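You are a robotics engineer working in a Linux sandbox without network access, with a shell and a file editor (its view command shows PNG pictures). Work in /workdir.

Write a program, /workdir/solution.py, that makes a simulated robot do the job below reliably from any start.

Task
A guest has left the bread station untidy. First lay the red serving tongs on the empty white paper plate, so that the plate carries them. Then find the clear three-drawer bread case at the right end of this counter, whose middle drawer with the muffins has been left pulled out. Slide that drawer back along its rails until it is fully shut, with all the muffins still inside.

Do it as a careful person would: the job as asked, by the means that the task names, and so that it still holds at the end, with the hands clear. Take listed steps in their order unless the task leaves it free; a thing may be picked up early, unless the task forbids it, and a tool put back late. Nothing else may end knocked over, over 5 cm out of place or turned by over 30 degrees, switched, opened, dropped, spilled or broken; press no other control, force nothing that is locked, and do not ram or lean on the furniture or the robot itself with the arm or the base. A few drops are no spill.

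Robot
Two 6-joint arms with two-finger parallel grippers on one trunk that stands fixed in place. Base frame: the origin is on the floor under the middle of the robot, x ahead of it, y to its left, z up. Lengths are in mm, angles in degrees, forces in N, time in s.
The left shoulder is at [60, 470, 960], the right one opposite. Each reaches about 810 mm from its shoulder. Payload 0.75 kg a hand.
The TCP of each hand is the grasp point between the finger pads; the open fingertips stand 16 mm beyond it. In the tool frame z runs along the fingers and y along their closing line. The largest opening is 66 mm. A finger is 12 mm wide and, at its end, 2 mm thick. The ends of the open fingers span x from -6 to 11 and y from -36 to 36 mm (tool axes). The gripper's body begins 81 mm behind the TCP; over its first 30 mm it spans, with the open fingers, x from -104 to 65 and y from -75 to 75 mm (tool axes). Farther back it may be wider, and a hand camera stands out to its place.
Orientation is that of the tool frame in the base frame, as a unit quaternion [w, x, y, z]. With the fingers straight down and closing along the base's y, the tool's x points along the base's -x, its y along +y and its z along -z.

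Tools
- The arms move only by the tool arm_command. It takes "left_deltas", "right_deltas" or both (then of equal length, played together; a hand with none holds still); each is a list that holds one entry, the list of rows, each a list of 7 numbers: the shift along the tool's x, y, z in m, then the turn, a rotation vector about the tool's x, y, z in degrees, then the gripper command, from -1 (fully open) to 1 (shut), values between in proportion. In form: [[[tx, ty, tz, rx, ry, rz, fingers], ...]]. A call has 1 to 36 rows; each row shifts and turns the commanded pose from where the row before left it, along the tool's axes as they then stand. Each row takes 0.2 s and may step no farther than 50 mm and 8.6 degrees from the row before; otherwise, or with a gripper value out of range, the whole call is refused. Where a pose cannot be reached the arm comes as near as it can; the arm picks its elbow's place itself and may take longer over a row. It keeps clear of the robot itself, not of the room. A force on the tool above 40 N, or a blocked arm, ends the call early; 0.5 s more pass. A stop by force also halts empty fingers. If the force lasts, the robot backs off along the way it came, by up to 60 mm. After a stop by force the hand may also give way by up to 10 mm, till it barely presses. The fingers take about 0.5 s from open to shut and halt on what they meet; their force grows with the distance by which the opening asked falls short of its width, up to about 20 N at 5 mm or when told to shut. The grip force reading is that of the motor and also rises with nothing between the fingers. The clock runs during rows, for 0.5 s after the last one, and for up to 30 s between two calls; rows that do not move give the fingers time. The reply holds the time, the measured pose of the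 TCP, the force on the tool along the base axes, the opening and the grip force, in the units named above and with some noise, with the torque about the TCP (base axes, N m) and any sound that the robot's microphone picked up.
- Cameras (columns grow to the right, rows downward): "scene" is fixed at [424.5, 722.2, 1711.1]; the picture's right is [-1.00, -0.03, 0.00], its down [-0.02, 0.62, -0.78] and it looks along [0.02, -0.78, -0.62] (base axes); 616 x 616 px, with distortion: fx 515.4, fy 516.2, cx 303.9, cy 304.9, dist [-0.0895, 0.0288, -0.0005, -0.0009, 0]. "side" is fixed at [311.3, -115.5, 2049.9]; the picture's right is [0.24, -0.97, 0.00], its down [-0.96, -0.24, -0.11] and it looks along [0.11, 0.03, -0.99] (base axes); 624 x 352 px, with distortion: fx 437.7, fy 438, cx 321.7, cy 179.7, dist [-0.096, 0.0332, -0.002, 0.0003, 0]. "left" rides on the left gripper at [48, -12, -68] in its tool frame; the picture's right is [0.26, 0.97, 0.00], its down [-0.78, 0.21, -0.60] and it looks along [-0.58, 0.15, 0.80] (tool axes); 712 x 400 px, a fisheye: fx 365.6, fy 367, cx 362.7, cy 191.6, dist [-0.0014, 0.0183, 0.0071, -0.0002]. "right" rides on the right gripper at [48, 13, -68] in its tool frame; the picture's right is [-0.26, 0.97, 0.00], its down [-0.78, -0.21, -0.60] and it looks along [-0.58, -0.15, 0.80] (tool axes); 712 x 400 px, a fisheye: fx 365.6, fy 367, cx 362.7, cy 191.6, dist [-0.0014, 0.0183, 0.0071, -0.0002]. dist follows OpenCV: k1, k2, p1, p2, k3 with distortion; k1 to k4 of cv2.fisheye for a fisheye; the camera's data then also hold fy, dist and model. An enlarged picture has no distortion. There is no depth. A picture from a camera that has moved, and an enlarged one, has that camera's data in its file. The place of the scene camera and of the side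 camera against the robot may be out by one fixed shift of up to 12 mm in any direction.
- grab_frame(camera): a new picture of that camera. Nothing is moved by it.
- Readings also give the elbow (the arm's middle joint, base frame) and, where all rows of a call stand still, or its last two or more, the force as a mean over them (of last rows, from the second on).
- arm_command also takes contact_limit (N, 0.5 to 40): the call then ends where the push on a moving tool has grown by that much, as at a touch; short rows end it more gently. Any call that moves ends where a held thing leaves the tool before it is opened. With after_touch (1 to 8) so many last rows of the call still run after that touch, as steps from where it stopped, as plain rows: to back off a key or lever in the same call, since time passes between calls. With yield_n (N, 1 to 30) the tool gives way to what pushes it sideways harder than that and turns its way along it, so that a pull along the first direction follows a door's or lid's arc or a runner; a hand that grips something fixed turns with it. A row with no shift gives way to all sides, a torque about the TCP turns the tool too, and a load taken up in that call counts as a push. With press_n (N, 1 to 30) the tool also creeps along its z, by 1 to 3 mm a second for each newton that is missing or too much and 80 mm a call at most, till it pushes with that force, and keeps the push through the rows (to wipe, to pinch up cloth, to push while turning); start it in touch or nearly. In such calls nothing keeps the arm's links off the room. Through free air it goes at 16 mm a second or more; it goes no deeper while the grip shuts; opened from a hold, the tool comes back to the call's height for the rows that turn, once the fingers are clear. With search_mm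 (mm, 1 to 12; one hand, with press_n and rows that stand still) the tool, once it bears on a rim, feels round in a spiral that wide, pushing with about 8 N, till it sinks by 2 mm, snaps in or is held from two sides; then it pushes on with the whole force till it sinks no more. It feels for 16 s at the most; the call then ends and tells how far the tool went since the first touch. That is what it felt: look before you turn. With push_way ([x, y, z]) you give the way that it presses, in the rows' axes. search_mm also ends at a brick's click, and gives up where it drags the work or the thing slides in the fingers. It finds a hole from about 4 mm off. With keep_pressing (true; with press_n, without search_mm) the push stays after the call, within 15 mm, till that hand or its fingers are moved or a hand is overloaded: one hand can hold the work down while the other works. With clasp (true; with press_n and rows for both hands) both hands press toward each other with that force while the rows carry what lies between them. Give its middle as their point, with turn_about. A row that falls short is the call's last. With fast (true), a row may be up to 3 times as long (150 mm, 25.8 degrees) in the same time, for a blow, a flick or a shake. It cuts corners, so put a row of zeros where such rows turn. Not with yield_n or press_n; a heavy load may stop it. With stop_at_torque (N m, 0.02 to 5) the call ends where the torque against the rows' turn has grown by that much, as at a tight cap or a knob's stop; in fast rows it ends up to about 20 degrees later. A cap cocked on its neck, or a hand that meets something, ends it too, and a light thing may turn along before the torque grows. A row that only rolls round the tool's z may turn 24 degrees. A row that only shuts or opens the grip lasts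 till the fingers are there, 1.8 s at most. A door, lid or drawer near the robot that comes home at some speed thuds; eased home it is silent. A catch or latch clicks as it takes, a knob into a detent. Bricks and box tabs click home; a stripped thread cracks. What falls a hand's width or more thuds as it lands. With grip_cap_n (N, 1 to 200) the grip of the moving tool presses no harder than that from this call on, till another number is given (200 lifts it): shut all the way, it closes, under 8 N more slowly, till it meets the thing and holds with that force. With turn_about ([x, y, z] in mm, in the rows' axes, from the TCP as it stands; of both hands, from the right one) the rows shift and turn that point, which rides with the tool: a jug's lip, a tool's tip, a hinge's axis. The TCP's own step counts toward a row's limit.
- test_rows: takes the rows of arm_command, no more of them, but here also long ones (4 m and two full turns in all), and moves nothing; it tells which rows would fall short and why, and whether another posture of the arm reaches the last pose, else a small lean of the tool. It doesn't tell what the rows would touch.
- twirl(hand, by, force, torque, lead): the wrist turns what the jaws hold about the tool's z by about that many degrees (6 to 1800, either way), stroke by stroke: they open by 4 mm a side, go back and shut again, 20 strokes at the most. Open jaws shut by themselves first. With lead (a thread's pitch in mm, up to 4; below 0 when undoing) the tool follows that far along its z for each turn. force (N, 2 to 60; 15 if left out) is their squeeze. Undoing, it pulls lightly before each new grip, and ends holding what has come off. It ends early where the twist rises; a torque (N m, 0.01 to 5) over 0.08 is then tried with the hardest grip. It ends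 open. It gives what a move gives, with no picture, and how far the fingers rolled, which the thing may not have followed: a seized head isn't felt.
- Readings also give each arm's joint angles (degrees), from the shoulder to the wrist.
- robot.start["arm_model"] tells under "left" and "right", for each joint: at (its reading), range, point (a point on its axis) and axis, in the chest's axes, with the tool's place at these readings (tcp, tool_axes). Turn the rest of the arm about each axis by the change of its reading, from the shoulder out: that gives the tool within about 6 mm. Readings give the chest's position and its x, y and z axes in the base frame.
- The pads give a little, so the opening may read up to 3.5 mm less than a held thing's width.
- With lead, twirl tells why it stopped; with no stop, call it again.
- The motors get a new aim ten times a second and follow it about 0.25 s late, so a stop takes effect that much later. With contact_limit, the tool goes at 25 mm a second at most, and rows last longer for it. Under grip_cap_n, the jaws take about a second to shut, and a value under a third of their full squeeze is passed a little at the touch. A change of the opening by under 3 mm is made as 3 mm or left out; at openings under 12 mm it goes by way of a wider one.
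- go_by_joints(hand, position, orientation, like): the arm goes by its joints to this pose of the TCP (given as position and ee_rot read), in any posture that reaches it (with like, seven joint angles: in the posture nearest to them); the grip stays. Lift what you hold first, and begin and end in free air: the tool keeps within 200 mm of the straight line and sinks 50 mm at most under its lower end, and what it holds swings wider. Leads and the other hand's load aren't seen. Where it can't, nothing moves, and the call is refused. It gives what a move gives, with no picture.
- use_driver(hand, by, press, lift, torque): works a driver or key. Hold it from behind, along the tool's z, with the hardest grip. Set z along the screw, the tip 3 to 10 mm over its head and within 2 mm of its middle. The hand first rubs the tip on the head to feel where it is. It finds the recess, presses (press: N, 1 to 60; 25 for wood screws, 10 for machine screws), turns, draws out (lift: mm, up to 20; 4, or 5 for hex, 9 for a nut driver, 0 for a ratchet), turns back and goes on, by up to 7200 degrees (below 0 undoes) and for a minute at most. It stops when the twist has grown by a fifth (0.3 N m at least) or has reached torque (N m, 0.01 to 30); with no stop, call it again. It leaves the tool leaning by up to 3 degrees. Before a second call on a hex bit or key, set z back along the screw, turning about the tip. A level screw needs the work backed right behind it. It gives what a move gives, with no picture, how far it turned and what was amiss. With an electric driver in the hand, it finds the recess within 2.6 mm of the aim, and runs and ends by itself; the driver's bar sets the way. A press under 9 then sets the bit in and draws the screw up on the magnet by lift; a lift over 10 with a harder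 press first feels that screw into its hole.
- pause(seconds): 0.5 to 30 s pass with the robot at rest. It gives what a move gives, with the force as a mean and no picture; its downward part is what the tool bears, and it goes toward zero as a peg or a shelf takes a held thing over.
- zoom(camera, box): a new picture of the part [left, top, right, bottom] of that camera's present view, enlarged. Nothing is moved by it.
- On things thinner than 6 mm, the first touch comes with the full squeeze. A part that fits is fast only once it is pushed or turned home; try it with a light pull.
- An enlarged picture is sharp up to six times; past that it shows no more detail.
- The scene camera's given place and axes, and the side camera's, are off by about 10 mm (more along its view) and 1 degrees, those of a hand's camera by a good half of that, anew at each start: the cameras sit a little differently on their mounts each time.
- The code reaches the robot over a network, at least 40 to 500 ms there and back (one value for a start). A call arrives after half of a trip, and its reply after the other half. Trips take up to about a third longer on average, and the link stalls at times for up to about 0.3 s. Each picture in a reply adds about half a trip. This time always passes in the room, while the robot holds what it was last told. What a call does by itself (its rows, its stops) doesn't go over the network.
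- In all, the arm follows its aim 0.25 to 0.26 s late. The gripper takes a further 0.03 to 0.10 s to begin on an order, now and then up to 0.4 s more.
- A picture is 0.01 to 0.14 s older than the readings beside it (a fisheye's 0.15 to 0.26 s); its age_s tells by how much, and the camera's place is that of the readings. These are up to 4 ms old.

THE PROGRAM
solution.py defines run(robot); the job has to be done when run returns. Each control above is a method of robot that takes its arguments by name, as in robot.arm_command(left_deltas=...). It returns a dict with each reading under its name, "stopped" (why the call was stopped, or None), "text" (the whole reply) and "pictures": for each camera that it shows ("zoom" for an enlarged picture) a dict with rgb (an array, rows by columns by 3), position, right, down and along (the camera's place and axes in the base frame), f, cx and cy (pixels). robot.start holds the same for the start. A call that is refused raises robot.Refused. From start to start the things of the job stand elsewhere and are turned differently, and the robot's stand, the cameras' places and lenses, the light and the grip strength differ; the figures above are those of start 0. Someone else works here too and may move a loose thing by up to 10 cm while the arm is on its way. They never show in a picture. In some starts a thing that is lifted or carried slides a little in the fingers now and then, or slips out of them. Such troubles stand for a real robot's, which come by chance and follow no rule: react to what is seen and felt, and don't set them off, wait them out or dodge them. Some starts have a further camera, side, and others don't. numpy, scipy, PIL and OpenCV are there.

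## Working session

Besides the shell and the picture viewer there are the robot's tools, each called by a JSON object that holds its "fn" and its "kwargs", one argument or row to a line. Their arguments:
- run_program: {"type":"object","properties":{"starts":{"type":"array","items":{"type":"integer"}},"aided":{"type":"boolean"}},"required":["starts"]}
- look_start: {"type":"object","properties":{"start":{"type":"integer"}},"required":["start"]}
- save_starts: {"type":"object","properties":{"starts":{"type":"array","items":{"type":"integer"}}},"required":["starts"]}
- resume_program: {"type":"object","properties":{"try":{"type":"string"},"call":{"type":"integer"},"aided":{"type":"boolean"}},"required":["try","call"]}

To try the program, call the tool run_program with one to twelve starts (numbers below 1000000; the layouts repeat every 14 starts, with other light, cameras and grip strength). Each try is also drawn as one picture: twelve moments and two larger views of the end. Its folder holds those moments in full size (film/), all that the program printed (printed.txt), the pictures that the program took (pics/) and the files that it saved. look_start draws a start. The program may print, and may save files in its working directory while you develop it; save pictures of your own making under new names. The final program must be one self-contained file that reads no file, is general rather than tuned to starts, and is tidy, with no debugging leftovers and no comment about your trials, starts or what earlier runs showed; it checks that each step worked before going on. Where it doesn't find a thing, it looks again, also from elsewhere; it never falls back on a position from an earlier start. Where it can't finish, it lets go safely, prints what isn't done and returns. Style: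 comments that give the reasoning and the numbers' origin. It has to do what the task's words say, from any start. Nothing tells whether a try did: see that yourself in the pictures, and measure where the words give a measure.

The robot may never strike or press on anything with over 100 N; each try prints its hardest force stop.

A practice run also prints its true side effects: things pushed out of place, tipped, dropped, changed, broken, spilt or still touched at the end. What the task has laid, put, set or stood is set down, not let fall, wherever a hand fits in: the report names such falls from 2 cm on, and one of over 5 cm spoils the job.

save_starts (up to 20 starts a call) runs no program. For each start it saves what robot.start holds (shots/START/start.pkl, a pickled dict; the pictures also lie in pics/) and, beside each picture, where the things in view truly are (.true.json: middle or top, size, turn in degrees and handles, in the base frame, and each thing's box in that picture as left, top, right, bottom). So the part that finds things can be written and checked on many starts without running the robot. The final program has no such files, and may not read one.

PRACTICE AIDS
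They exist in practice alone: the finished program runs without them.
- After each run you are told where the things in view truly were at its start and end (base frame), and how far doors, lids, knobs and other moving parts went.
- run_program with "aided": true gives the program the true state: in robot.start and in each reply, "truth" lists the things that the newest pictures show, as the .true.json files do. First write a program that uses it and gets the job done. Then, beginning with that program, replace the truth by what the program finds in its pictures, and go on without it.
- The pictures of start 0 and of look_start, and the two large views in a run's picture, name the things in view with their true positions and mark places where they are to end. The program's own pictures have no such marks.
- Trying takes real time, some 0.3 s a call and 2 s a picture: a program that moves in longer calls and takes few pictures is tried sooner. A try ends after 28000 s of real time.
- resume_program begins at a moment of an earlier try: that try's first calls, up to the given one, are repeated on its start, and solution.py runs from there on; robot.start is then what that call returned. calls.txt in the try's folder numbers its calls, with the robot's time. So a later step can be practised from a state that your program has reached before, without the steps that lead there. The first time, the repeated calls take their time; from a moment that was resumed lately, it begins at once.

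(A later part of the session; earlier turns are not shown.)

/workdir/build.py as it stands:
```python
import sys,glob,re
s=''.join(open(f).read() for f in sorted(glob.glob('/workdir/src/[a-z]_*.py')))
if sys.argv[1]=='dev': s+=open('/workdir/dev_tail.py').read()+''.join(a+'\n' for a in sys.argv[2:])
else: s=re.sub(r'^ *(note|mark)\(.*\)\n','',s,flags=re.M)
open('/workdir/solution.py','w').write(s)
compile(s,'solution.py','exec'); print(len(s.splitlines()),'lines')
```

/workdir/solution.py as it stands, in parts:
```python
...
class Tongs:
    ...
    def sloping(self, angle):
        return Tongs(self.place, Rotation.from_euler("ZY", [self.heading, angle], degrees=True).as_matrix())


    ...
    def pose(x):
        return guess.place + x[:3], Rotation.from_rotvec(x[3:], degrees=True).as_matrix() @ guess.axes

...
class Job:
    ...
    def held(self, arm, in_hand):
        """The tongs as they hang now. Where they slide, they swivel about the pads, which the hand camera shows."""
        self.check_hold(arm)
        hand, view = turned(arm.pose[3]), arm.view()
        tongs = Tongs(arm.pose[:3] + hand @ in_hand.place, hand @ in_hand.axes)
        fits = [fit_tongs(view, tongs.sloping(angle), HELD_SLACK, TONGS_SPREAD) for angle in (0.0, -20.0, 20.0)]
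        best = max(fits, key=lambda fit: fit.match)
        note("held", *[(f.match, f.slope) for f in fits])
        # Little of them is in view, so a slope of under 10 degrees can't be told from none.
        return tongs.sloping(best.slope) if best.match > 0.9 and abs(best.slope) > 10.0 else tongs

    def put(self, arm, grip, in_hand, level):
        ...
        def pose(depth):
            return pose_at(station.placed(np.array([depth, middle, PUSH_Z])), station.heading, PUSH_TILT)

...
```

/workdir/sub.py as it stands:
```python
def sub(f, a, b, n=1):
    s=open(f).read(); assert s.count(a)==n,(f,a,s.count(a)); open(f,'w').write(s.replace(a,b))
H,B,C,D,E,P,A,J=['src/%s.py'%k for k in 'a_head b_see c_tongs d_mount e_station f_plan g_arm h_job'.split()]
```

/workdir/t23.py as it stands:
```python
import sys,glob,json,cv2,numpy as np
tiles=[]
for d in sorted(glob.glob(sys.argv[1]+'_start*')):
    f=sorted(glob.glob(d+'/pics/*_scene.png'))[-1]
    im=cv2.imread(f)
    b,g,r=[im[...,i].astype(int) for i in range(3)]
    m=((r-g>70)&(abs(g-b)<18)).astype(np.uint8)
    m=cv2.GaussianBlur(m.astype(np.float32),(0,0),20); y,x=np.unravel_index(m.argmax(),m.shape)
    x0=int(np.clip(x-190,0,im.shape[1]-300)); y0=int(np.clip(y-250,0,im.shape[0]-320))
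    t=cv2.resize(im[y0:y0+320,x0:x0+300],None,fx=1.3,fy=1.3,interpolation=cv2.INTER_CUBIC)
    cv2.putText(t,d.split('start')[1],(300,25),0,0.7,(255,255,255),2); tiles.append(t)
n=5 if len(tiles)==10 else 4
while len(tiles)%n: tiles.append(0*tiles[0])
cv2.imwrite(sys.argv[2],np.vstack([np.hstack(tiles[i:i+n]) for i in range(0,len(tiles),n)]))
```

View /tmp/e.png

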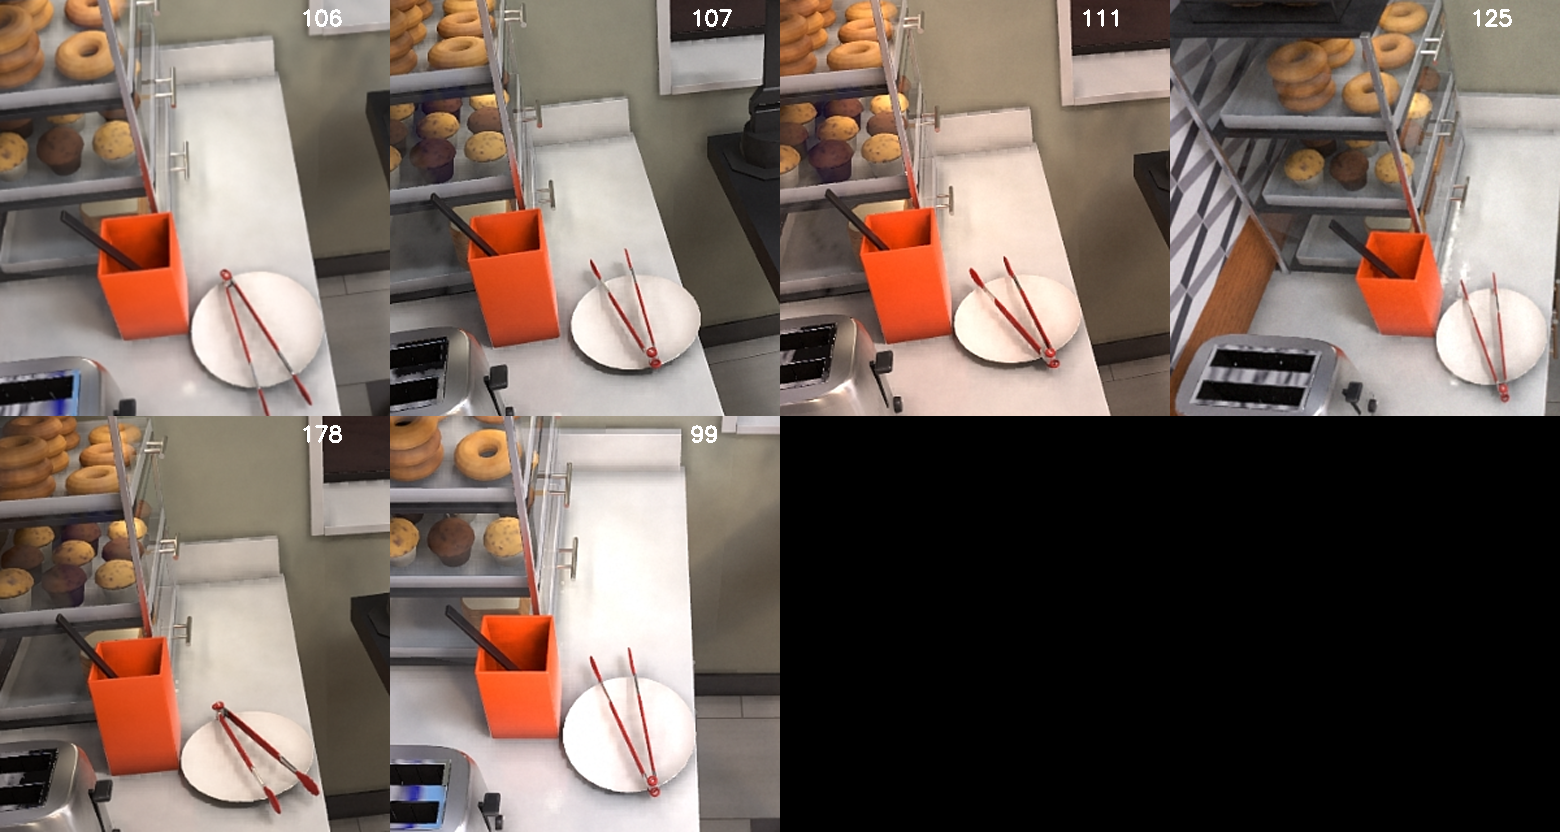

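```bash
cd /workdir && awk '/@@ lifted/,/prepush/' runs/026_start178/trace.txt | cut -c1-170; awk '/prepush/,0' runs/026_start99/trace.txt | tail -22 | cut -c1-170
```

```text
@@ lifted pose [503.8 204.3 947.  -48.3  36.3  -0.2] lead [ 1.3 -3.6 21.6 -0.5  2.7  0.6] w 10.4
 24 pic left 
## held (0.96 -1.24) (0.83 -29.82) (0.96 1.39)
 25 pic scene 
## best 0.65 0.93 [494. -72.] 0.0
## tie scene (0.90 0.94 -2.55 [-9.6  0.5  0.6]) [26.2 -0.5  0. ]
## carry [left plate=1 cost 1.40 margin 20 short 31 start [504. 204. 886. -48.  37.] end [474. -42. 899. -70.]]
 26 pic left 
## held (0.96 -1.45) (0.93 -28.38) (0.96 -1.23)
 27 t52 l 6 [500.3 176.3 965.1] F [-13.   8.  -3.] w 10.4 T[539, 144, 955] y117 t3 f932 
 28 pic left 
## held (0.96 0.32) (0.94 -24.35) (0.96 0.53)
 29 t55 l 6 [496.8 147.  947.2] F [-15.   8.  -3.] w 10.4 T[531, 110, 936] y110 t1 f918 
 30 pic left 
## held (0.98 -1.30) (0.90 -28.08) (0.00 -2.50)
 31 t57 l 6 [493.8 117.2 949.4] F [-15.   9.  -2.] w 10.4 T[523, 77, 938] y103 t1 f919 
 32 pic left T[522, 76, 938] y102 t1 f919
## held (0.96 0.59) (0.37 -19.51) (0.96 2.19)
 33 t59 l 6 [487.   79.3 947.1] F [-13.  10.  -2.] w 10.4 T[516, 39, 935] y102 t1 f917 
 34 pic left 
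## held (0.94 1.46) (0.91 -27.05) (0.93 2.18)
 35 t62 l 6 [485.9  37.  947. ] F [-17.  14.  -3.] w 10.4 T[516, -6, 931] y103 t1 f914 
 36 pic left 
## held (0.91 0.22) (0.75 -28.47) (0.92 1.08)
 37 t64 l 6 [477.8  -2.7 946.8] F [-17.  15.  -4.] w 10.4 T[508, -45, 931] y103 t1 f914 
 38 pic left T[509, -45, 931] y103 t1 f914
## held (0.90 -1.02) (0.92 -24.62) (0.00 -2.60)
 39 t66 l 7 [475.4 -42.5 987.6] F [-19.  21.  -7.] w 10.4 T[506, -85, 971] y103 t1 f954 
@@ carried pose [475.4 -42.5 987.6 -69.7  37.   -0.1] lead [-1.3 -2.6  9.   0.   1.  -0.3] w 10.4
 40 pic left T[507, -86, 971] y103 t1 f954
## held (0.00 -2.07) (0.75 -28.03) (0.00 6.97)
 41 pic scene 
## best 0.65 0.92 [486. -70.] 0.0
## tie scene (0.91 0.77 -2.69 [ 1.  -7.6  2.4]) [16.7 -0.1  0. ]
## carry [left plate=1 cost 1.65 margin 14 short 31 start [475. -42. 926. -70.  37.] end [476. -48. 899. -70.]]
 42 t71 l 14 [473.4 -41.6 923.6] F [ 3. -3.  5.] w 10.4 T[504, -84, 908] y103 t1 f890 
 43 t72 l 2 [473.2 -41.5 918. ] F [-7.  8.  0.] w 10.4 T[504, -84, 902] y103 t1 f885 
 44 t73 l 2 [473.2 -41.8 913.5] F [-17.  18.  -2.] w 10.4 T[504, -84, 897] y103 t0 f882 
 45 t74 l 2 [473.6 -42.3 913.3] F [ 6. -6.  7.] w 10.4 T[504, -85, 897] y103 t0 f881 P[492, -74, 873] 
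 46 t75 l 2 [473.5 -42.5 913.1] F [-16.  18.   2.] w 10.4  
 47 t76 l 2 [473.8 -42.7 913. ] F [ 5. -4. 11.] w 10.4  
 48 t77 l 2 [474.2 -43.2 912.7] F [-16.  17.   6.] w 10.4 T[505, -86, 896] y103 t0 f881 P[493, -74, 873] 
 49 t78 l 2 [474.3 -43.3 912.7] F [-2.  3. 12.] w 10.4  
 50 t80 l 2 [474.5 -43.7 912.6] F [-15.  16.  10.] w 10.4 P[493, -75, 873] 
 51 t81 l 2 [474.5 -43.7 912.8] F [  9. -11.  10.] w 10.4  
@@ down pose [474.5 -43.7 912.8 -69.7  36.7  -0.5] lead [-1.  -0.7 -0.2  0.4  0.1 -0.5] w 10.4
 52 t84 l 4 [474.5 -43.6 912.9] F [ 4. -3.  1.] w 24.1 T[501, -87, 897] y105 t1 f882 P[494, -75, 873] 
 53 t86 l 4 [474.5 -43.6 912.9] F [ 2. -3.  1.] w 36.7 T[497, -87, 897] y108 t1 f882 
 54 t88 l 4 [474.5 -43.6 912.9] F [ 4. -4.  1.] w 65.9 T[493, -88, 897] y110 t0 f882 
@@ opened pose [474.5 -43.6 912.9 -69.8  36.7  -0.4] lead [-1.  -0.8 -0.3  0.5  0.2 -0.6] w 65.9
 55 t91 l 10 [468.9 -36.5 941.1] F [ 3. -4. -6.] w 65.9  
 56 t92 l 4 [471.6 -34.8 950.9] F [ 0. -0. -7.] w 65.9  
 57 t97 l 20 [ 251.5  263.4 1147.9] F [ 2. -1. -8.] w 65.9  
 58 t105 l 36 [  96.2  785.8 1155.8] F [1. 5. 6.] w 65.9  
 59 t106 l 3 [  59.7  789.3 1153.6] F [  2. -12. -10.] w 65.9  
 60 pic scene 
## best 0.65 0.88 [488. -80.] 0.0
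## tongs 0.98 1.00 [ 481.2 -101.   879.2] 109.08 off 6.63
 61 t114 r 26 [ 301.2 -468.6 1155.1] F [5. 1. 2.] w 65.9  
 62 t116 r 11 [ 346.6 -388.7 1140.7] F [6. 6. 8.] w 65.9  
 63 t118 r 4 [ 346.7 -388.1 1141.3] F [6. 2. 1.] w 0.0  
 64 t121 r 8 [ 355.9 -403.2 1157.6] F [-11.  -3.  -8.] w 0.0  
 65 t123 r 9 [ 361.4 -398.8 1158.2] F [-5. -9. -9.] w 0.0  
@@ prepush pose [ 361.4 -398.8 1158.2  -11.2   67.3    5.4] lead [ 3.1  1.4  2.5 -0.7  0.1  0.7] w 0.0
132 t296 r 2 [ 606.6 -317.1 1141.7] F [-17.  -6.  -3.] w 0.0 D21.2 
133 t298 r 2 [ 610.3 -317.1 1140. ] F [-16.  -5.  -2.] w 0.0 D17.8 
134 t299 r 2 [ 612.6 -317.2 1139.8] F [-15.  -6.  -2.] w 0.0 D15.3 
135 t300 r 2 [ 615.7 -316.7 1139.4] F [-15.  -5.  -3.] w 0.0 D12.2 
136 t302 r 2 [ 617.8 -316.4 1139.4] F [-16.  -4.  -4.] w 0.0 D9.8 
137 t303 r 2 [ 622.6 -316.8 1139.8] F [-15.  -6.  -6.] w 0.0 D4.4 
138 t305 r 2 [ 625.9 -316.  1140.9] F [-15.  -6.  -7.] w 0.0 D0.5 ['heard: click']
139 t306 r 2 [ 627.6 -317.1 1141. ] F [-15.  -5.  -4.] w 0.0  
140 t308 r 2 [ 627.7 -317.1 1141. ] F [-16.  -6.  -5.] w 0.0 D0.4 
## pushed -0.12 True
141 t313 r 20 [ 607.2 -316.9 1144.8] F [18.  6.  2.] w 0.0 D0.3 
142 t318 r 20 [ 396.5 -324.7 1157. ] F [11.  6.  5.] w 0.0  
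143 t321 r 12 [ 297.9 -470.7 1157.5] F [ -9.   1. -11.] w 0.0  
144 t323 r 4 [ 297.8 -470.7 1157.5] F [-8.  1. -8.] w 65.6  
145 t330 r 26 [  60.2 -151.3 1155.9] F [  0. -10.  -9.] w 65.6  
146 pic scene 
## best 0.40 0.20 [ 718. -324.] 6.0
## gap -0.12 True
147 pic scene 
## best 0.65 0.92 [496.  16.] 0.0
## tongs 0.97 1.00 [490.6   4.8 880. ] -71.95 off 6.75
!! Done: the tongs lie on the plate and the drawer is shut.
```

```bash
cd /workdir && cat > /tmp/e2.py <<'E'
import sys; sys.path.insert(0,'/workdir')
from sub import *
sub(J,'''        # Little of them is in view, so a slope of under 10 degrees can't be told from none.
        return tongs.sloping(best.slope) if best.match > 0.9 and abs(best.slope) > 10.0 else tongs
''','''        # Little of them is in view, so only a close match and a slope of over 10 degrees count.
        if best.match < 0.95 or abs(best.slope) < 10.0:
            return tongs
        # Their near end can rise only till it meets the camera's housing.
        blades_ahead = np.sign(in_hand.axes[0, 0])
        return tongs.sloping(blades_ahead * min(blades_ahead * best.slope, 53.0 - arm.pose[4]))
''')
E
python3 /tmp/e2.py && python3 build.py final && awk 'length>120' solution.py; python3 -m pyflakes solution.py 2>&1 | head; grep -nE "note\(|mark\(|truth|pickle|open\(" solution.py; sed -n '/def find_tongs_and_plate/,/def lay_tongs/p;/def check_hold/,/def withdraw/p' solution.py
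```

```text
1257 lines
python3.13: No module named pyflakes
    def find_tongs_and_plate(self):
        """A fresh look at the two loose things. Gives the tongs, and whether the plate carries them."""
        last = self.station.places["plate"]
        try:
            plate, view = self.seek("plate", lambda view: find_plate(view, last) or find_plate(view))
        except Trouble:
            # Tongs that have slipped onto its rim hold the plate tipped up, so that it doesn't look
            # round. It falls back when they are lifted, and is looked for again then.
            tongs, _ = self.seek("tongs", find_tongs)
            if apart(tongs.place, last) > PLATE_RADIUS + TIPS_X + 20.0:
                raise
            return tongs.sloping(0.0), False
        tongs = find_tongs(view)    # in one picture, the camera's error is the same for both
        if not tongs:
            tongs, view = self.seek("tongs", find_tongs)
        # One picture doesn't tell their height: on the plate they are that much nearer to the camera.
        lifted = view.on_level(tongs.place, ON_PLATE_Z)
        off = apart(lifted, plate.place)
        return Tongs(lifted if off < PLATE_RADIUS else tongs.place, turned(tongs.heading)), off < WELL_ON_PLATE

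    def tie(self, tongs, held=False):
        """Set the fixed cameras' shifts by these tongs, whose place an arm knows; follow the plate."""
        station = self.station
        for camera in set(self.shifts) & set(station.cameras.values()):
            view = self.view(camera)
            seen = fit_tongs(view, tongs, FAR_SLACK, TONGS_SPREAD) if held else find_tongs(view, tongs)
            if station.cameras["plate"] in (camera, *self.arms):
                plate = find_plate(view, station.places["plate"])
                if plate:
                    station.enter("plate", camera, plate)
            if seen and seen.sure and abs(wrap(seen.heading - tongs.heading)) < 20.0:
                # The camera is off by 8 cm at most, and once it is tied only the arm's own error is left.
                by = (tongs.place - seen.place) * [1, 1, 0]
                if np.linalg.norm(by) < (45.0 if self.shifts[camera].any() else 100.0):
                    self.shifts[camera] += by
                    station.shift(camera, by)

    # The tongs

    def lay_tongs(self):
    def check_hold(arm):
        if not HELD_WIDTH[0] < arm.width < HELD_WIDTH[1]:
            raise Setback(f"the fingers are at {arm.width:.0f} mm, so they don't hold both arms of the tongs")

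    def held(self, arm, in_hand):
        """The tongs as they hang now. Where they slide, they swivel about the pads, which the hand camera shows."""
        self.check_hold(arm)
        hand, view = turned(arm.pose[3]), arm.view()
        tongs = Tongs(arm.pose[:3] + hand @ in_hand.place, hand @ in_hand.axes)
        fits = [fit_tongs(view, tongs.sloping(angle), HELD_SLACK, TONGS_SPREAD) for angle in (0.0, -20.0, 20.0)]
        best = max(fits, key=lambda fit: fit.match)
        # Little of them is in view, so only a close match and a slope of over 10 degrees count.
        if best.match < 0.95 or abs(best.slope) < 10.0:
            return tongs
        # Their near end can rise only till it meets the camera's housing.
        blades_ahead = np.sign(in_hand.axes[0, 0])
        return tongs.sloping(blades_ahead * min(blades_ahead * best.slope, 53.0 - arm.pose[4]))

    def put(self, arm, grip, in_hand, level):
        """Carry the tongs to the plate, or to a spot on the way to it, and set them down."""
        leg = None
        for _ in range(4):
            tongs = self.held(arm, in_hand)
            self.tie(tongs, held=True)
            grip = grip._replace(heading=arm.pose[3])
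            last, leg = leg, plan_leg(self.station, tongs.place - CARRY_HEIGHT * UP, [grip])
            plate = self.station.places["plate"]
            # On arrival, see whether the plate is still there. A correction of under 15 mm gains nothing.
            if last and last.onto_plate == leg.onto_plate and (
                    not leg.onto_plate or apart(tongs.place, plate) < apart(leg.goal, plate) + 15.0):
                break
            self.carry(arm, in_hand, carried(leg.end, level))
        rest = leg.goal[2] - in_hand.place[2]
        arm.reach(raised(arm.pose, rest + 18.0 - arm.pose[2]), step=6.0)
        if not arm.sink(rest - 28.0, rest):
            raise Setback("nothing bears the tongs where they were to lie")
        arm.set_fingers(0.3, -0.1, -1.0)    # by steps, so that the tongs don't spring open

    def carry(self, arm, in_hand, end):
        """Take the held tongs to a pose, in steps so short that the arm's sag is made up for on the way."""
        start = pose_at(arm.pose[:3], arm.pose[3], end[4])
        via = carried(best_way(arm.side, start, end, self.station)[1], end[2])
        for pose in np.vstack([between(start, via, 45.0), between(via, end, 45.0)]):
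            # Tongs that hang askew go that much higher, lest their low end sweep the plate along.
            excess = np.clip(abs(self.held(arm, in_hand).slope) - CARRY_SLOPE, 0.0, 15.0)
            pose = raised(pose, TIPS_X * np.radians(excess))
            arm.reach(pose)
        if np.linalg.norm((arm.pose - pose)[:3]) > 8.0:
            arm.reach(pose)

    def withdraw(self, arm):
```

{"fn": "run_program", "kwargs": {
  "starts": [1010,1011,1012,1013,1014,1015,1016,1017,1018,1019,1020,1021]
}}

```text
start 1010: the program ran to its end; ended at 176 s after 104 calls; force stops 0; side effects: none; picture: runs/027_start1010/film.png
truly, at the start (base frame, mm): roll tongs middle [591.0, 187.0, 880.0], turned 174.0 degrees; paper plate middle [564.0, 3.0, 873.0], turned -91.0 degrees; muffin drawer middle [648.0, -348.0, 1096.0], slid to 150.0 (shut 0.0, open 230.0); muffin middle [597.0, -487.0, 1104.0], turned -13.0 degrees; muffin middle [600.0, -393.0, 1104.0], turned 11.0 degrees; muffin middle [600.0, -301.0, 1104.0], turned 176.0 degrees; muffin middle [685.0, -488.0, 1104.0], turned -116.0 degrees; muffin middle [687.0, -395.0, 1104.0], turned 85.0 degrees; muffin middle [601.0, -210.0, 1104.0], turned 133.0 degrees; muffin middle [688.0, -304.0, 1104.0], turned 72.0 degrees
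truly, at the end (base frame, mm): roll tongs middle [537.0, 10.0, 897.0], turned 120.0 degrees; paper plate middle [569.0, 6.0, 873.0], turned -95.0 degrees; muffin drawer middle [798.0, -351.0, 1096.0], slid to -0.0 (shut 0.0, open 230.0)
truly, parts that move: muffin drawer slides from 0 (shut) to 230 (open) mm: 150 at the start, -0 to 150 on the way, -0 at the end; bagel toaster cancel button slides from 0 (shut) to 2 (open) mm: -0 at the start, -0 to -0 on the way, -0 at the end; bagel toaster browning dial turns from 0 (shut) to 250 (open) degrees: 100 at the start, 100 to 100 on the way, 100 at the end; bagel toaster lever slides from 0 (shut) to 76 (open) mm: -0 at the start, -0 to -0 on the way, -0 at the end; bread toaster browning dial turns from 0 (shut) to 250 (open) degrees: 100 at the start, 100 to 100 on the way, 100 at the end; bread toaster cancel button slides from 0 (shut) to 2 (open) mm: -0 at the start, -0 to -0 on the way, -0 at the end; bread toaster lever slides from 0 (shut) to 76 (open) mm: -0 at the start, -0 to -0 on the way, -0 at the end; bread cupboard door turns from 0 (shut) to 100 (open) degrees: 0 at the start, 0 to 0 on the way, 0 at the end
Done: the tongs lie on the plate and the drawer is shut.

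start 1011: the program ran to its end; ended at 208 s after 107 calls; force stops 0; side effects: none; picture: runs/027_start1011/film.png
truly, at the start (base frame, mm): roll tongs middle [453.0, 281.0, 878.0], turned -36.0 degrees; paper plate middle [460.0, -46.0, 873.0], turned -90.0 degrees; muffin drawer middle [549.0, -396.0, 1096.0], slid to 150.0 (shut 0.0, open 230.0); muffin middle [501.0, -441.0, 1104.0], turned 12.0 degrees; muffin middle [499.0, -535.0, 1104.0], turned -12.0 degrees; muffin middle [500.0, -350.0, 1104.0], turned 176.0 degrees; muffin middle [589.0, -442.0, 1104.0], turned 86.0 degrees; muffin middle [500.0, -259.0, 1104.0], turned 134.0 degrees; muffin middle [587.0, -535.0, 1104.0], turned -115.0 degrees; muffin middle [588.0, -352.0, 1104.0], turned 73.0 degrees; muffin middle [588.0, -259.0, 1104.0], turned 48.0 degrees; bagel middle [659.0, -516.0, 1273.0]; muffin middle [676.0, -443.0, 1104.0], turned 96.0 degrees; bagel middle [658.0, -398.0, 1273.0]; muffin middle [676.0, -534.0, 1104.0], turned -86.0 degrees; muffin middle [677.0, -350.0, 1104.0], turned 97.0 degrees
truly, at the end (base frame, mm): roll tongs middle [471.0, -69.0, 897.0], turned -71.0 degrees; paper plate middle [460.0, -46.0, 873.0], turned -90.0 degrees; muffin drawer middle [699.0, -397.0, 1096.0], slid to 0.2 (shut 0.0, open 230.0)
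truly, parts that move: muffin drawer slides from 0 (shut) to 230 (open) mm: 150 at the start, 0.2 to 150 on the way, 0.2 at the end; bagel toaster cancel button slides from 0 (shut) to 2 (open) mm: -0 at the start, -0 to -0 on the way, -0 at the end; bread toaster browning dial turns from 0 (shut) to 250 (open) degrees: 100 at the start, 100 to 100 on the way, 100 at the end; bagel toaster browning dial turns from 0 (shut) to 250 (open) degrees: 100 at the start, 100 to 100 on the way, 100 at the end; bread toaster cancel button slides from 0 (shut) to 2 (open) mm: -0 at the start, -0 to -0 on the way, -0 at the end; bread toaster lever slides from 0 (shut) to 76 (open) mm: -0 at the start, -0 to -0 on the way, -0 at the end; bagel toaster lever slides from 0 (shut) to 76 (open) mm: -0 at the start, -0 to -0 on the way, -0 at the end; bagel drawer slides from 0 (shut) to 230 (open) mm: -0 at the start, -0 to -0 on the way, -0 at the end
Done: the tongs lie on the plate and the drawer is shut.

start 1012: the program ran to its end; ended at 193 s after 113 calls; force stops 0; side effects: none; picture: runs/027_start1012/film.png
truly, at the start (base frame, mm): roll tongs middle [506.0, 266.0, 880.0], turned -108.0 degrees; paper plate middle [481.0, -13.0, 873.0], turned -92.0 degrees; muffin drawer middle [557.0, -367.0, 1096.0], slid to 150.0 (shut 0.0, open 230.0); muffin middle [502.0, -504.0, 1104.0], turned -14.0 degrees; muffin middle [507.0, -410.0, 1104.0], turned 10.0 degrees; muffin middle [509.0, -319.0, 1104.0], turned 174.0 degrees; muffin middle [590.0, -507.0, 1104.0], turned -117.0 degrees; muffin middle [594.0, -414.0, 1104.0], turned 84.0 degrees; muffin middle [513.0, -228.0, 1104.0], turned 131.0 degrees; muffin middle [597.0, -324.0, 1104.0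], turned 71.0 degrees; bagel middle [662.0, -490.0, 1273.0]; muffin middle [679.0, -509.0, 1104.0], turned -88.0 degrees; muffin middle [601.0, -231.0, 1104.0], turned 46.0 degrees; muffin middle [682.0, -418.0, 1104.0], turned 94.0 degrees; bagel middle [665.0, -372.0, 1273.0]; muffin middle [687.0, -326.0, 1104.0], turned 95.0 degrees
truly, at the end (base frame, mm): roll tongs middle [492.0, -39.0, 897.0], turned -79.0 degrees; paper plate middle [483.0, -15.0, 873.0], turned -92.0 degrees; muffin drawer middle [707.0, -373.0, 1096.0], slid to -0.0 (shut 0.0, open 230.0)
truly, parts that move: muffin drawer slides from 0 (shut) to 230 (open) mm: 150 at the start, -0 to 150 on the way, -0 at the end; bread toaster browning dial turns from 0 (shut) to 250 (open) degrees: 100 at the start, 100 to 100 on the way, 100 at the end; bagel toaster browning dial turns from 0 (shut) to 250 (open) degrees: 100 at the start, 100 to 100 on the way, 100 at the end; bread toaster lever slides from 0 (shut) to 76 (open) mm: -0 at the start, -0 to -0 on the way, -0 at the end; bagel toaster lever slides from 0 (shut) to 76 (open) mm: -0 at the start, -0 to -0 on the way, -0 at the end; bagel toaster cancel button slides from 0 (shut) to 2 (open) mm: -0 at the start, -0 to -0 on the way, -0 at the end; bagel drawer slides from 0 (shut) to 230 (open) mm: -0 at the start, -0 to -0 on the way, -0 at the end
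Done: the tongs lie on the plate and the drawer is shut.

start 1013: the program ran to its end; ended at 231 s after 110 calls; force stops 0; side effects: none; picture: runs/027_start1013/film.png
truly, at the start (base frame, mm): roll tongs middle [487.0, 247.0, 880.0], turned 64.0 degrees; paper plate middle [522.0, -40.0, 873.0], turned -87.0 degrees; muffin drawer middle [628.0, -386.0, 1096.0], slid to 150.0 (shut 0.0, open 230.0); muffin middle [582.0, -433.0, 1104.0], turned 15.0 degrees; muffin middle [585.0, -527.0, 1104.0], turned -10.0 degrees; muffin middle [577.0, -342.0, 1104.0], turned 179.0 degrees; muffin middle [573.0, -251.0, 1104.0], turned 136.0 degrees; muffin middle [670.0, -430.0, 1104.0], turned 89.0 degrees; muffin middle [673.0, -523.0, 1104.0], turned -112.0 degrees; muffin middle [665.0, -339.0, 1104.0], turned 75.0 degrees; muffin middle [661.0, -246.0, 1104.0], turned 50.0 degrees
truly, at the end (base frame, mm): roll tongs middle [493.0, -30.0, 893.0], turned 122.0 degrees; paper plate middle [523.0, -41.0, 873.0], turned -87.0 degrees; muffin drawer middle [778.0, -379.0, 1096.0], slid to -0.0 (shut 0.0, open 230.0)
truly, parts that move: muffin drawer slides from 0 (shut) to 230 (open) mm: 150 at the start, -0 to 150 on the way, -0 at the end; bagel toaster cancel button slides from 0 (shut) to 2 (open) mm: -0 at the start, -0 to -0 on the way, -0 at the end; bread toaster browning dial turns from 0 (shut) to 250 (open) degrees: 100 at the start, 100 to 100 on the way, 100 at the end; bagel toaster browning dial turns from 0 (shut) to 250 (open) degrees: 100 at the start, 100 to 100 on the way, 100 at the end; bagel toaster lever slides from 0 (shut) to 76 (open) mm: -0 at the start, -0 to -0 on the way, -0 at the end; bread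 toaster lever slides from 0 (shut) to 76 (open) mm: -0 at the start, -0 to -0 on the way, -0 at the end; bagel drawer slides from 0 (shut) to 230 (open) mm: -0 at the start, -0 to -0 on the way, -0 at the end
Done: the tongs lie on the plate and the drawer is shut.

start 1014: the program ran to its end; ended at 191 s after 119 calls; force stops 0; side effects: none; picture: runs/027_start1014/film.png
truly, at the start (base frame, mm): roll tongs middle [505.0, 322.0, 880.0], turned 40.0 degrees; paper plate middle [490.0, 22.0, 873.0], turned -84.0 degrees; muffin drawer middle [616.0, -317.0, 1096.0], slid to 150.0 (shut 0.0, open 230.0); muffin middle [582.0, -460.0, 1104.0], turned -6.0 degrees; muffin middle [573.0, -367.0, 1104.0], turned 18.0 degrees; muffin middle [562.0, -276.0, 1104.0], turned -177.0 degrees; muffin middle [669.0, -451.0, 1104.0], turned -109.0 degrees; muffin middle [660.0, -358.0, 1104.0], turned 92.0 degrees; muffin middle [553.0, -186.0, 1104.0], turned 140.0 degrees; muffin middle [650.0, -268.0, 1104.0], turned 79.0 degrees; bread toaster browning dial middle [628.0, 539.0, 903.0], turned to 100.0 degrees (shut 0.0, open 250.0)
truly, at the end (base frame, mm): roll tongs middle [511.0, -1.0, 894.0], turned -86.0 degrees; paper plate middle [486.0, 22.0, 873.0], turned -87.0 degrees; muffin drawer middle [765.0, -301.0, 1096.0], slid to -0.0 (shut 0.0, open 230.0)
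truly, parts that move: muffin drawer slides from 0 (shut) to 230 (open) mm: 150 at the start, -0 to 150 on the way, -0 at the end; bread toaster browning dial turns from 0 (shut) to 250 (open) degrees: 100 at the start, 100 to 100 on the way, 100 at the end; bagel toaster cancel button slides from 0 (shut) to 2 (open) mm: -0 at the start, -0 to -0 on the way, -0 at the end; bagel toaster browning dial turns from 0 (shut) to 250 (open) degrees: 100 at the start, 100 to 100 on the way, 100 at the end; bagel toaster lever slides from 0 (shut) to 76 (open) mm: -0 at the start, -0 to -0 on the way, -0 at the end; bread toaster lever slides from 0 (shut) to 76 (open) mm: -0 at the start, -0 to -0 on the way, -0 at the end; bread toaster cancel button slides from 0 (shut) to 2 (open) mm: -0 at the start, -0 to -0 on the way, -0 at the end; bagel drawer slides from 0 (shut) to 230 (open) mm: -0 at the start, -0 to -0 on the way, -0 at the end
Done: the tongs lie on the plate and the drawer is shut.

start 1015: the program ran to its end; ended at 204 s after 106 calls; force stops 2, the hardest at 40 N; side effects: none; picture: runs/027_start1015/film.png
truly, at the start (base frame, mm): roll tongs middle [512.0, -4.0, 880.0], turned 174.0 degrees; paper plate middle [492.0, -200.0, 873.0], turned -95.0 degrees; muffin drawer middle [553.0, -556.0, 1096.0], slid to 150.0 (shut 0.0, open 230.0); muffin middle [508.0, -506.0, 1104.0], turned 172.0 degrees; muffin middle [515.0, -415.0, 1104.0], turned 129.0 degrees; muffin middle [501.0, -597.0, 1104.0], turned 8.0 degrees; muffin middle [493.0, -691.0, 1104.0], turned -17.0 degrees; muffin middle [595.0, -515.0, 1104.0], turned 68.0 degrees; muffin middle [603.0, -422.0, 1104.0], turned 43.0 degrees; muffin middle [589.0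, -605.0, 1104.0], turned 82.0 degrees; muffin middle [580.0, -698.0, 1104.0], turned -119.0 degrees; muffin middle [685.0, -520.0, 1104.0], turned 92.0 degrees; bagel middle [661.0, -566.0, 1273.0]; bagel middle [674.0, -445.0, 1273.0]; muffin middle [691.0, -429.0, 1104.0], turned 156.0 degrees; muffin middle [676.0, -613.0, 1104.0], turned 92.0 degrees
truly, at the end (base frame, mm): roll tongs middle [471.0, -233.0, 893.0], turned -159.0 degrees; paper plate middle [493.0, -201.0, 873.0], turned -94.0 degrees; muffin drawer middle [702.0, -568.0, 1096.0], slid to -0.0 (shut 0.0, open 230.0)
truly, parts that move: muffin drawer slides from 0 (shut) to 230 (open) mm: 150 at the start, -0 to 150 on the way, -0 at the end; bagel toaster browning dial turns from 0 (shut) to 250 (open) degrees: 100 at the start, 100 to 100 on the way, 100 at the end; bagel toaster cancel button slides from 0 (shut) to 2 (open) mm: -0 at the start, -0 to -0 on the way, -0 at the end; bagel toaster lever slides from 0 (shut) to 76 (open) mm: -0 at the start, -0 to -0 on the way, -0 at the end; bread toaster browning dial turns from 0 (shut) to 250 (open) degrees: 100 at the start, 100 to 100 on the way, 100 at the end; bread toaster cancel button slides from 0 (shut) to 2 (open) mm: -0 at the start, -0 to -0 on the way, -0 at the end; bread toaster lever slides from 0 (shut) to 76 (open) mm: -0 at the start, -0 to -0 on the way, -0 at the end; bread cupboard door turns from 0 (shut) to 100 (open) degrees: 0 at the start, 0 to 0 on the way, 0 at the end
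Done: the tongs lie on the plate and the drawer is shut.

start 1016: the program ran to its end; ended at 200 s after 105 calls; force stops 0; side effects: none; picture: runs/027_start1016/film.png
truly, at the start (base frame, mm): roll tongs middle [502.0, 188.0, 880.0], turned 153.0 degrees; paper plate middle [488.0, -26.0, 873.0], turned -90.0 degrees; muffin drawer middle [576.0, -376.0, 1096.0], slid to 150.0 (shut 0.0, open 230.0); muffin middle [526.0, -515.0, 1104.0], turned -13.0 degrees; muffin middle [528.0, -421.0, 1104.0], turned 12.0 degrees; muffin middle [527.0, -330.0, 1104.0], turned 176.0 degrees; muffin middle [614.0, -516.0, 1104.0], turned -115.0 degrees; muffin middle [615.0, -422.0, 1104.0], turned 86.0 degrees; muffin middle [528.0, -239.0, 1104.0], turned 133.0 degrees; muffin middle [615.0, -332.0, 1104.0], turned 72.0 degrees; muffin middle [616.0, -239.0, 1104.0], turned 47.0 degrees; bagel middle [685.0, -496.0, 1273.0]; muffin middle [703.0, -515.0, 1104.0], turned -86.0 degrees; muffin middle [703.0, -424.0, 1104.0], turned 96.0 degrees; bagel middle [685.0, -378.0, 1273.0]; muffin middle [705.0, -331.0, 1104.0], turned 97.0 degrees
truly, at the end (base frame, mm): roll tongs middle [454.0, -24.0, 894.0], turned 107.0 degrees; paper plate middle [476.0, -27.0, 873.0], turned -84.0 degrees; muffin drawer middle [726.0, -378.0, 1096.0], slid to -0.0 (shut 0.0, open 230.0)
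truly, parts that move: muffin drawer slides from 0 (shut) to 230 (open) mm: 150 at the start, -0 to 150 on the way, -0 at the end; bagel toaster cancel button slides from 0 (shut) to 2 (open) mm: -0 at the start, -0 to -0 on the way, -0 at the end; bagel toaster browning dial turns from 0 (shut) to 250 (open) degrees: 100 at the start, 100 to 100 on the way, 100 at the end; bagel toaster lever slides from 0 (shut) to 76 (open) mm: -0 at the start, -0 to -0 on the way, -0 at the end; bread toaster browning dial turns from 0 (shut) to 250 (open) degrees: 100 at the start, 100 to 100 on the way, 100 at the end; bread toaster cancel button slides from 0 (shut) to 2 (open) mm: -0 at the start, -0 to -0 on the way, -0 at the end; bread toaster lever slides from 0 (shut) to 76 (open) mm: -0 at the start, -0 to -0 on the way, -0 at the end; bread cupboard door turns from 0 (shut) to 100 (open) degrees: 0 at the start, 0 to 0 on the way, 0 at the end
Done: the tongs lie on the plate and the drawer is shut.

start 1017: the program ran to its end; ended at 192 s after 113 calls; force stops 0; side effects: none; picture: runs/027_start1017/film.png
truly, at the start (base frame, mm): roll tongs middle [493.0, 308.0, 880.0], turned -38.0 degrees; paper plate middle [482.0, 29.0, 873.0], turned -90.0 degrees; muffin drawer middle [570.0, -322.0, 1096.0], slid to 150.0 (shut 0.0, open 230.0); muffin middle [520.0, -460.0, 1104.0], turned -13.0 degrees; muffin middle [522.0, -366.0, 1104.0], turned 12.0 degrees; muffin middle [521.0, -275.0, 1104.0], turned 176.0 degrees; muffin middle [608.0, -461.0, 1104.0], turned -115.0 degrees; muffin middle [609.0, -368.0, 1104.0], turned 86.0 degrees; muffin middle [522.0, -184.0, 1104.0], turned 133.0 degrees; muffin middle [609.0, -277.0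, 1104.0], turned 73.0 degrees; bagel middle [680.0, -441.0, 1273.0]; muffin middle [697.0, -460.0, 1104.0], turned -86.0 degrees; muffin middle [697.0, -369.0, 1104.0], turned 96.0 degrees; bagel middle [679.0, -324.0, 1273.0]; muffin middle [610.0, -184.0, 1104.0], turned 47.0 degrees; muffin middle [698.0, -276.0, 1104.0], turned 97.0 degrees
truly, at the end (base frame, mm): roll tongs middle [498.0, 8.0, 897.0], turned -72.0 degrees; paper plate middle [483.0, 29.0, 873.0], turned -91.0 degrees; muffin drawer middle [720.0, -323.0, 1096.0], slid to -0.0 (shut 0.0, open 230.0)
truly, parts that move: muffin drawer slides from 0 (shut) to 230 (open) mm: 150 at the start, 0 to 150 on the way, -0 at the end; bagel toaster cancel button slides from 0 (shut) to 2 (open) mm: -0 at the start, -0 to -0 on the way, -0 at the end; bagel toaster browning dial turns from 0 (shut) to 250 (open) degrees: 100 at the start, 100 to 100 on the way, 100 at the end; bread toaster browning dial turns from 0 (shut) to 250 (open) degrees: 100 at the start, 100 to 100 on the way, 100 at the end; bagel toaster lever slides from 0 (shut) to 76 (open) mm: -0 at the start, -0 to -0 on the way, -0 at the end; bread toaster cancel button slides from 0 (shut) to 2 (open) mm: -0 at the start, -0 to -0 on the way, -0 at the end; bread toaster lever slides from 0 (shut) to 76 (open) mm: -0 at the start, -0 to -0 on the way, -0 at the end; bagel drawer slides from 0 (shut) to 230 (open) mm: -0 at the start, -0 to -0 on the way, -0 at the end
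Done: the tongs lie on the plate and the drawer is shut.

start 1018: the program ran to its end; ended at 182 s after 106 calls; force stops 0; side effects: none; picture: runs/027_start1018/film.png
truly, at the start (base frame, mm): roll tongs middle [503.0, 183.0, 880.0], turned 132.0 degrees; paper plate middle [491.0, -73.0, 873.0], turned -96.0 degrees; muffin drawer middle [546.0, -430.0, 1096.0], slid to 150.0 (shut 0.0, open 230.0); muffin middle [494.0, -470.0, 1104.0], turned 6.0 degrees; muffin middle [483.0, -563.0, 1104.0], turned -18.0 degrees; muffin middle [502.0, -379.0, 1104.0], turned 171.0 degrees; muffin middle [511.0, -289.0, 1104.0], turned 128.0 degrees; muffin middle [581.0, -480.0, 1104.0], turned 81.0 degrees; muffin middle [571.0, -572.0, 1104.0], turned -120.0 degrees; muffin middle [590.0, -389.0, 1104.0], turned 67.0 degrees; muffin middle [599.0, -297.0, 1104.0], turned 42.0 degrees; muffin middle [669.0, -489.0, 1104.0], turned 91.0 degrees; bagel middle [644.0, -560.0, 1273.0]; bagel middle [654.0, -442.0, 1273.0]; muffin middle [660.0, -580.0, 1104.0], turned -91.0 degrees; muffin middle [678.0, -397.0, 1104.0], turned 91.0 degrees
truly, at the end (base frame, mm): roll tongs middle [471.0, -54.0, 897.0], turned 110.0 degrees; paper plate middle [491.0, -73.0, 873.0], turned -95.0 degrees; muffin drawer middle [695.0, -445.0, 1096.0], slid to -0.0 (shut 0.0, open 230.0)
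truly, parts that move: muffin drawer slides from 0 (shut) to 230 (open) mm: 150 at the start, 0 to 150 on the way, -0 at the end; bagel toaster browning dial turns from 0 (shut) to 250 (open) degrees: 100 at the start, 100 to 100 on the way, 100 at the end; bread toaster browning dial turns from 0 (shut) to 250 (open) degrees: 100 at the start, 100 to 100 on the way, 100 at the end; bread toaster cancel button slides from 0 (shut) to 2 (open) mm: -0 at the start, -0 to -0 on the way, -0 at the end; bagel toaster lever slides from 0 (shut) to 76 (open) mm: -0 at the start, -0 to -0 on the way, -0 at the end; bread toaster lever slides from 0 (shut) to 76 (open) mm: -0 at the start, -0 to -0 on the way, -0 at the end; bagel toaster cancel button slides from 0 (shut) to 2 (open) mm: -0 at the start, -0 to -0 on the way, -0 at the end; bagel drawer slides from 0 (shut) to 230 (open) mm: -0 at the start, -0 to -0 on the way, -0 at the end
Done: the tongs lie on the plate and the drawer is shut.

start 1019: the program ran to its end; ended at 224 s after 109 calls; force stops 0; side effects: none; picture: runs/027_start1019/film.png
truly, at the start (base frame, mm): roll tongs middle [450.0, 283.0, 880.0], turned 57.0 degrees; paper plate middle [473.0, 38.0, 873.0], turned -86.0 degrees; muffin drawer middle [585.0, -306.0, 1096.0], slid to 150.0 (shut 0.0, open 230.0); muffin middle [544.0, -447.0, 1104.0], turned -9.0 degrees; muffin middle [540.0, -353.0, 1104.0], turned 16.0 degrees; muffin middle [532.0, -263.0, 1104.0], turned -180.0 degrees; muffin middle [632.0, -442.0, 1104.0], turned -111.0 degrees; muffin middle [627.0, -349.0, 1104.0], turned 90.0 degrees; muffin middle [527.0, -172.0, 1104.0], turned 137.0 degrees; muffin middle [621.0, -258.0, 1104.0],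 turned 76.0 degrees; bagel middle [702.0, -417.0, 1273.0]; muffin middle [721.0, -435.0, 1104.0], turned -82.0 degrees; bread toaster browning dial middle [632.0, 549.0, 903.0], turned to 100.0 degrees (shut 0.0, open 250.0); muffin middle [715.0, -344.0, 1104.0], turned 100.0 degrees; muffin middle [615.0, -166.0, 1104.0], turned 51.0 degrees; bagel middle [693.0, -300.0, 1273.0]
truly, at the end (base frame, mm): roll tongs middle [452.0, 52.0, 897.0], turned 117.0 degrees; paper plate middle [474.0, 37.0, 873.0], turned -88.0 degrees; muffin drawer middle [734.0, -296.0, 1096.0], slid to -0.0 (shut 0.0, open 230.0)
truly, parts that move: muffin drawer slides from 0 (shut) to 230 (open) mm: 150 at the start, -0 to 150 on the way, -0 at the end; bread toaster browning dial turns from 0 (shut) to 250 (open) degrees: 100 at the start, 100 to 100 on the way, 100 at the end; bagel toaster cancel button slides from 0 (shut) to 2 (open) mm: -0 at the start, -0 to -0 on the way, -0 at the end; bagel toaster browning dial turns from 0 (shut) to 250 (open) degrees: 100 at the start, 100 to 100 on the way, 100 at the end; bagel toaster lever slides from 0 (shut) to 76 (open) mm: -0 at the start, -0 to -0 on the way, -0 at the end; bread toaster lever slides from 0 (shut) to 76 (open) mm: -0 at the start, -0 to -0 on the way, -0 at the end; bagel drawer slides from 0 (shut) to 230 (open) mm: -0 at the start, -0 to -0 on the way, -0 at the end
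Done: the tongs lie on the plate and the drawer is shut.

start 1020: the program ran to its end; ended at 189 s after 104 calls; force stops 0; side effects: none; picture: runs/027_start1020/film.png
truly, at the start (base frame, mm): roll tongs middle [519.0, 250.0, 880.0], turned -26.0 degrees; paper plate middle [506.0, 7.0, 873.0], turned -83.0 degrees; muffin drawer middle [638.0, -329.0, 1096.0], slid to 150.0 (shut 0.0, open 230.0); muffin middle [606.0, -473.0, 1104.0], turned -5.0 degrees; muffin middle [596.0, -380.0, 1104.0], turned 19.0 degrees; muffin middle [583.0, -290.0, 1104.0], turned -176.0 degrees; muffin middle [572.0, -199.0, 1104.0], turned 141.0 degrees; muffin middle [693.0, -462.0, 1104.0], turned -108.0 degrees; muffin middle [683.0, -370.0, 1104.0], turned 93.0 degrees; muffin middle [671.0, -280.0, 1104.0], turned 80.0 degrees; bread toaster browning dial middle [635.0, 527.0, 903.0], turned to 100.0 degrees (shut 0.0, open 250.0)
truly, at the end (base frame, mm): roll tongs middle [532.0, 1.0, 897.0], turned -59.0 degrees; paper plate middle [514.0, 11.0, 873.0], turned -79.0 degrees; muffin drawer middle [787.0, -311.0, 1096.0], slid to -0.0 (shut 0.0, open 230.0)
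truly, parts that move: muffin drawer slides from 0 (shut) to 230 (open) mm: 150 at the start, -0 to 150 on the way, -0 at the end; bread toaster browning dial turns from 0 (shut) to 250 (open) degrees: 100 at the start, 100 to 100 on the way, 100 at the end; bagel toaster browning dial turns from 0 (shut) to 250 (open) degrees: 100 at the start, 100 to 100 on the way, 100 at the end; bagel toaster lever slides from 0 (shut) to 76 (open) mm: -0 at the start, -0 to -0 on the way, -0 at the end; bread toaster lever slides from 0 (shut) to 76 (open) mm: -0 at the start, -0 to -0 on the way, -0 at the end; bagel toaster cancel button slides from 0 (shut) to 2 (open) mm: -0 at the start, -0 to -0 on the way, -0 at the end; bread toaster cancel button slides from 0 (shut) to 2 (open) mm: -0 at the start, -0 to -0 on the way, -0 at the end; bagel drawer slides from 0 (shut) to 230 (open) mm: -0 at the start, -0 to -0 on the way, -0 at the end
Done: the tongs lie on the plate and the drawer is shut.

start 1021: the program ran to its end; ended at 165 s after 100 calls; force stops 0; side effects: none; picture: runs/027_start1021/film.png
truly, at the start (base frame, mm): roll tongs middle [493.0, 253.0, 880.0], turned -98.0 degrees; paper plate middle [529.0, -19.0, 873.0], turned -90.0 degrees; muffin drawer middle [619.0, -369.0, 1096.0], slid to 150.0 (shut 0.0, open 230.0); muffin middle [570.0, -508.0, 1104.0], turned -12.0 degrees; muffin middle [571.0, -414.0, 1104.0], turned 12.0 degrees; muffin middle [570.0, -323.0, 1104.0], turned 177.0 degrees; muffin middle [658.0, -508.0, 1104.0], turned -115.0 degrees; muffin middle [570.0, -232.0, 1104.0], turned 134.0 degrees; muffin middle [659.0, -415.0, 1104.0], turned 86.0 degrees; muffin middle [658.0, -324.0, 1104.0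], turned 73.0 degrees; muffin middle [658.0, -232.0, 1104.0], turned 48.0 degrees; bagel middle [730.0, -488.0, 1273.0]
truly, at the end (base frame, mm): roll tongs middle [553.0, -32.0, 897.0], turned -72.0 degrees; paper plate middle [535.0, -19.0, 873.0], turned -87.0 degrees; muffin drawer middle [769.0, -369.0, 1096.0], slid to -0.0 (shut 0.0, open 230.0)
truly, parts that move: muffin drawer slides from 0 (shut) to 230 (open) mm: 150 at the start, -0 to 150 on the way, -0 at the end; bread toaster browning dial turns from 0 (shut) to 250 (open) degrees: 100 at the start, 100 to 100 on the way, 100 at the end; bread toaster cancel button slides from 0 (shut) to 2 (open) mm: -0 at the start, -0 to -0 on the way, -0 at the end; bagel toaster cancel button slides from 0 (shut) to 2 (open) mm: -0 at the start, -0 to -0 on the way, -0 at the end; bagel toaster browning dial turns from 0 (shut) to 250 (open) degrees: 100 at the start, 100 to 100 on the way, 100 at the end; bread toaster lever slides from 0 (shut) to 76 (open) mm: -0 at the start, -0 to -0 on the way, -0 at the end; bagel toaster lever slides from 0 (shut) to 76 (open) mm: -0 at the start, -0 to -0 on the way, -0 at the end; bagel drawer slides from 0 (shut) to 230 (open) mm: -0 at the start, -0 to -0 on the way, -0 at the end
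Done: the tongs lie on the plate and the drawer is shut.
```

```bash
cd /workdir && cp solution.py solution_027.py && python3 t23.py runs/027 /tmp/e.png; cut -c1-260 runs/027_start1015/calls.txt | sed -n 1,75p
```

```text
1 6.2 s arm_command
2 12.3 s arm_command
3 12.5 s grab_frame
4 13.3 s grab_frame
5 14.0 s grab_frame
6 14.5 s grab_frame
7 15.5 s grab_frame
8 22.6 s arm_command
9 26.8 s arm_command
10 27.2 s grab_frame
11 27.8 s grab_frame
12 39.1 s arm_command
13 39.4 s grab_frame
14 41.9 s arm_command
15 42.2 s grab_frame
16 44.2 s arm_command
17 45.5 s arm_command
18 46.6 s arm_command
19 47.9 s arm_command
20 49.0 s arm_command
21 51.4 s arm_command
22 54.5 s arm_command
23 56.2 s arm_command
24 59.4 s arm_command
25 62.0 s arm_command
26 63.6 s arm_command
27 63.9 s grab_frame
28 64.5 s grab_frame
29 66.6 s grab_frame
30 68.9 s arm_command
31 69.1 s grab_frame
32 71.4 s arm_command
33 71.7 s grab_frame
34 74.0 s arm_command
35 74.4 s grab_frame
36 76.7 s arm_command
37 77.0 s grab_frame
38 79.0 s arm_command
39 79.3 s grab_frame
40 81.6 s arm_command
41 83.0 s arm_command
42 83.3 s grab_frame
43 83.8 s grab_frame
44 86.9 s arm_command
45 88.1 s arm_command
46 89.3 s arm_command
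47 90.5 s arm_command
48 91.7 s arm_command
49 93.0 s arm_command
50 94.2 s arm_command
51 95.3 s arm_command
52 96.6 s arm_command
53 97.8 s arm_command
54 99.0 s arm_command
55 101.9 s arm_command
56 104.3 s arm_command
57 106.1 s arm_command
58 109.3 s arm_command
59 113.3 s arm_command
60 117.5 s arm_command
61 117.8 s grab_frame
62 125.3 s arm_command
63 128.3 s arm_command
64 130.4 s arm_command
65 132.6 s arm_command
66 134.6 s arm_command
67 136.2 s arm_command
68 137.8 s arm_command
69 139.4 s arm_command
70 141.1 s arm_command
71 142.7 s arm_command
72 144.3 s arm_command
73 146.0 s arm_command
74 147.7 s arm_command
75 149.3 s arm_command
```

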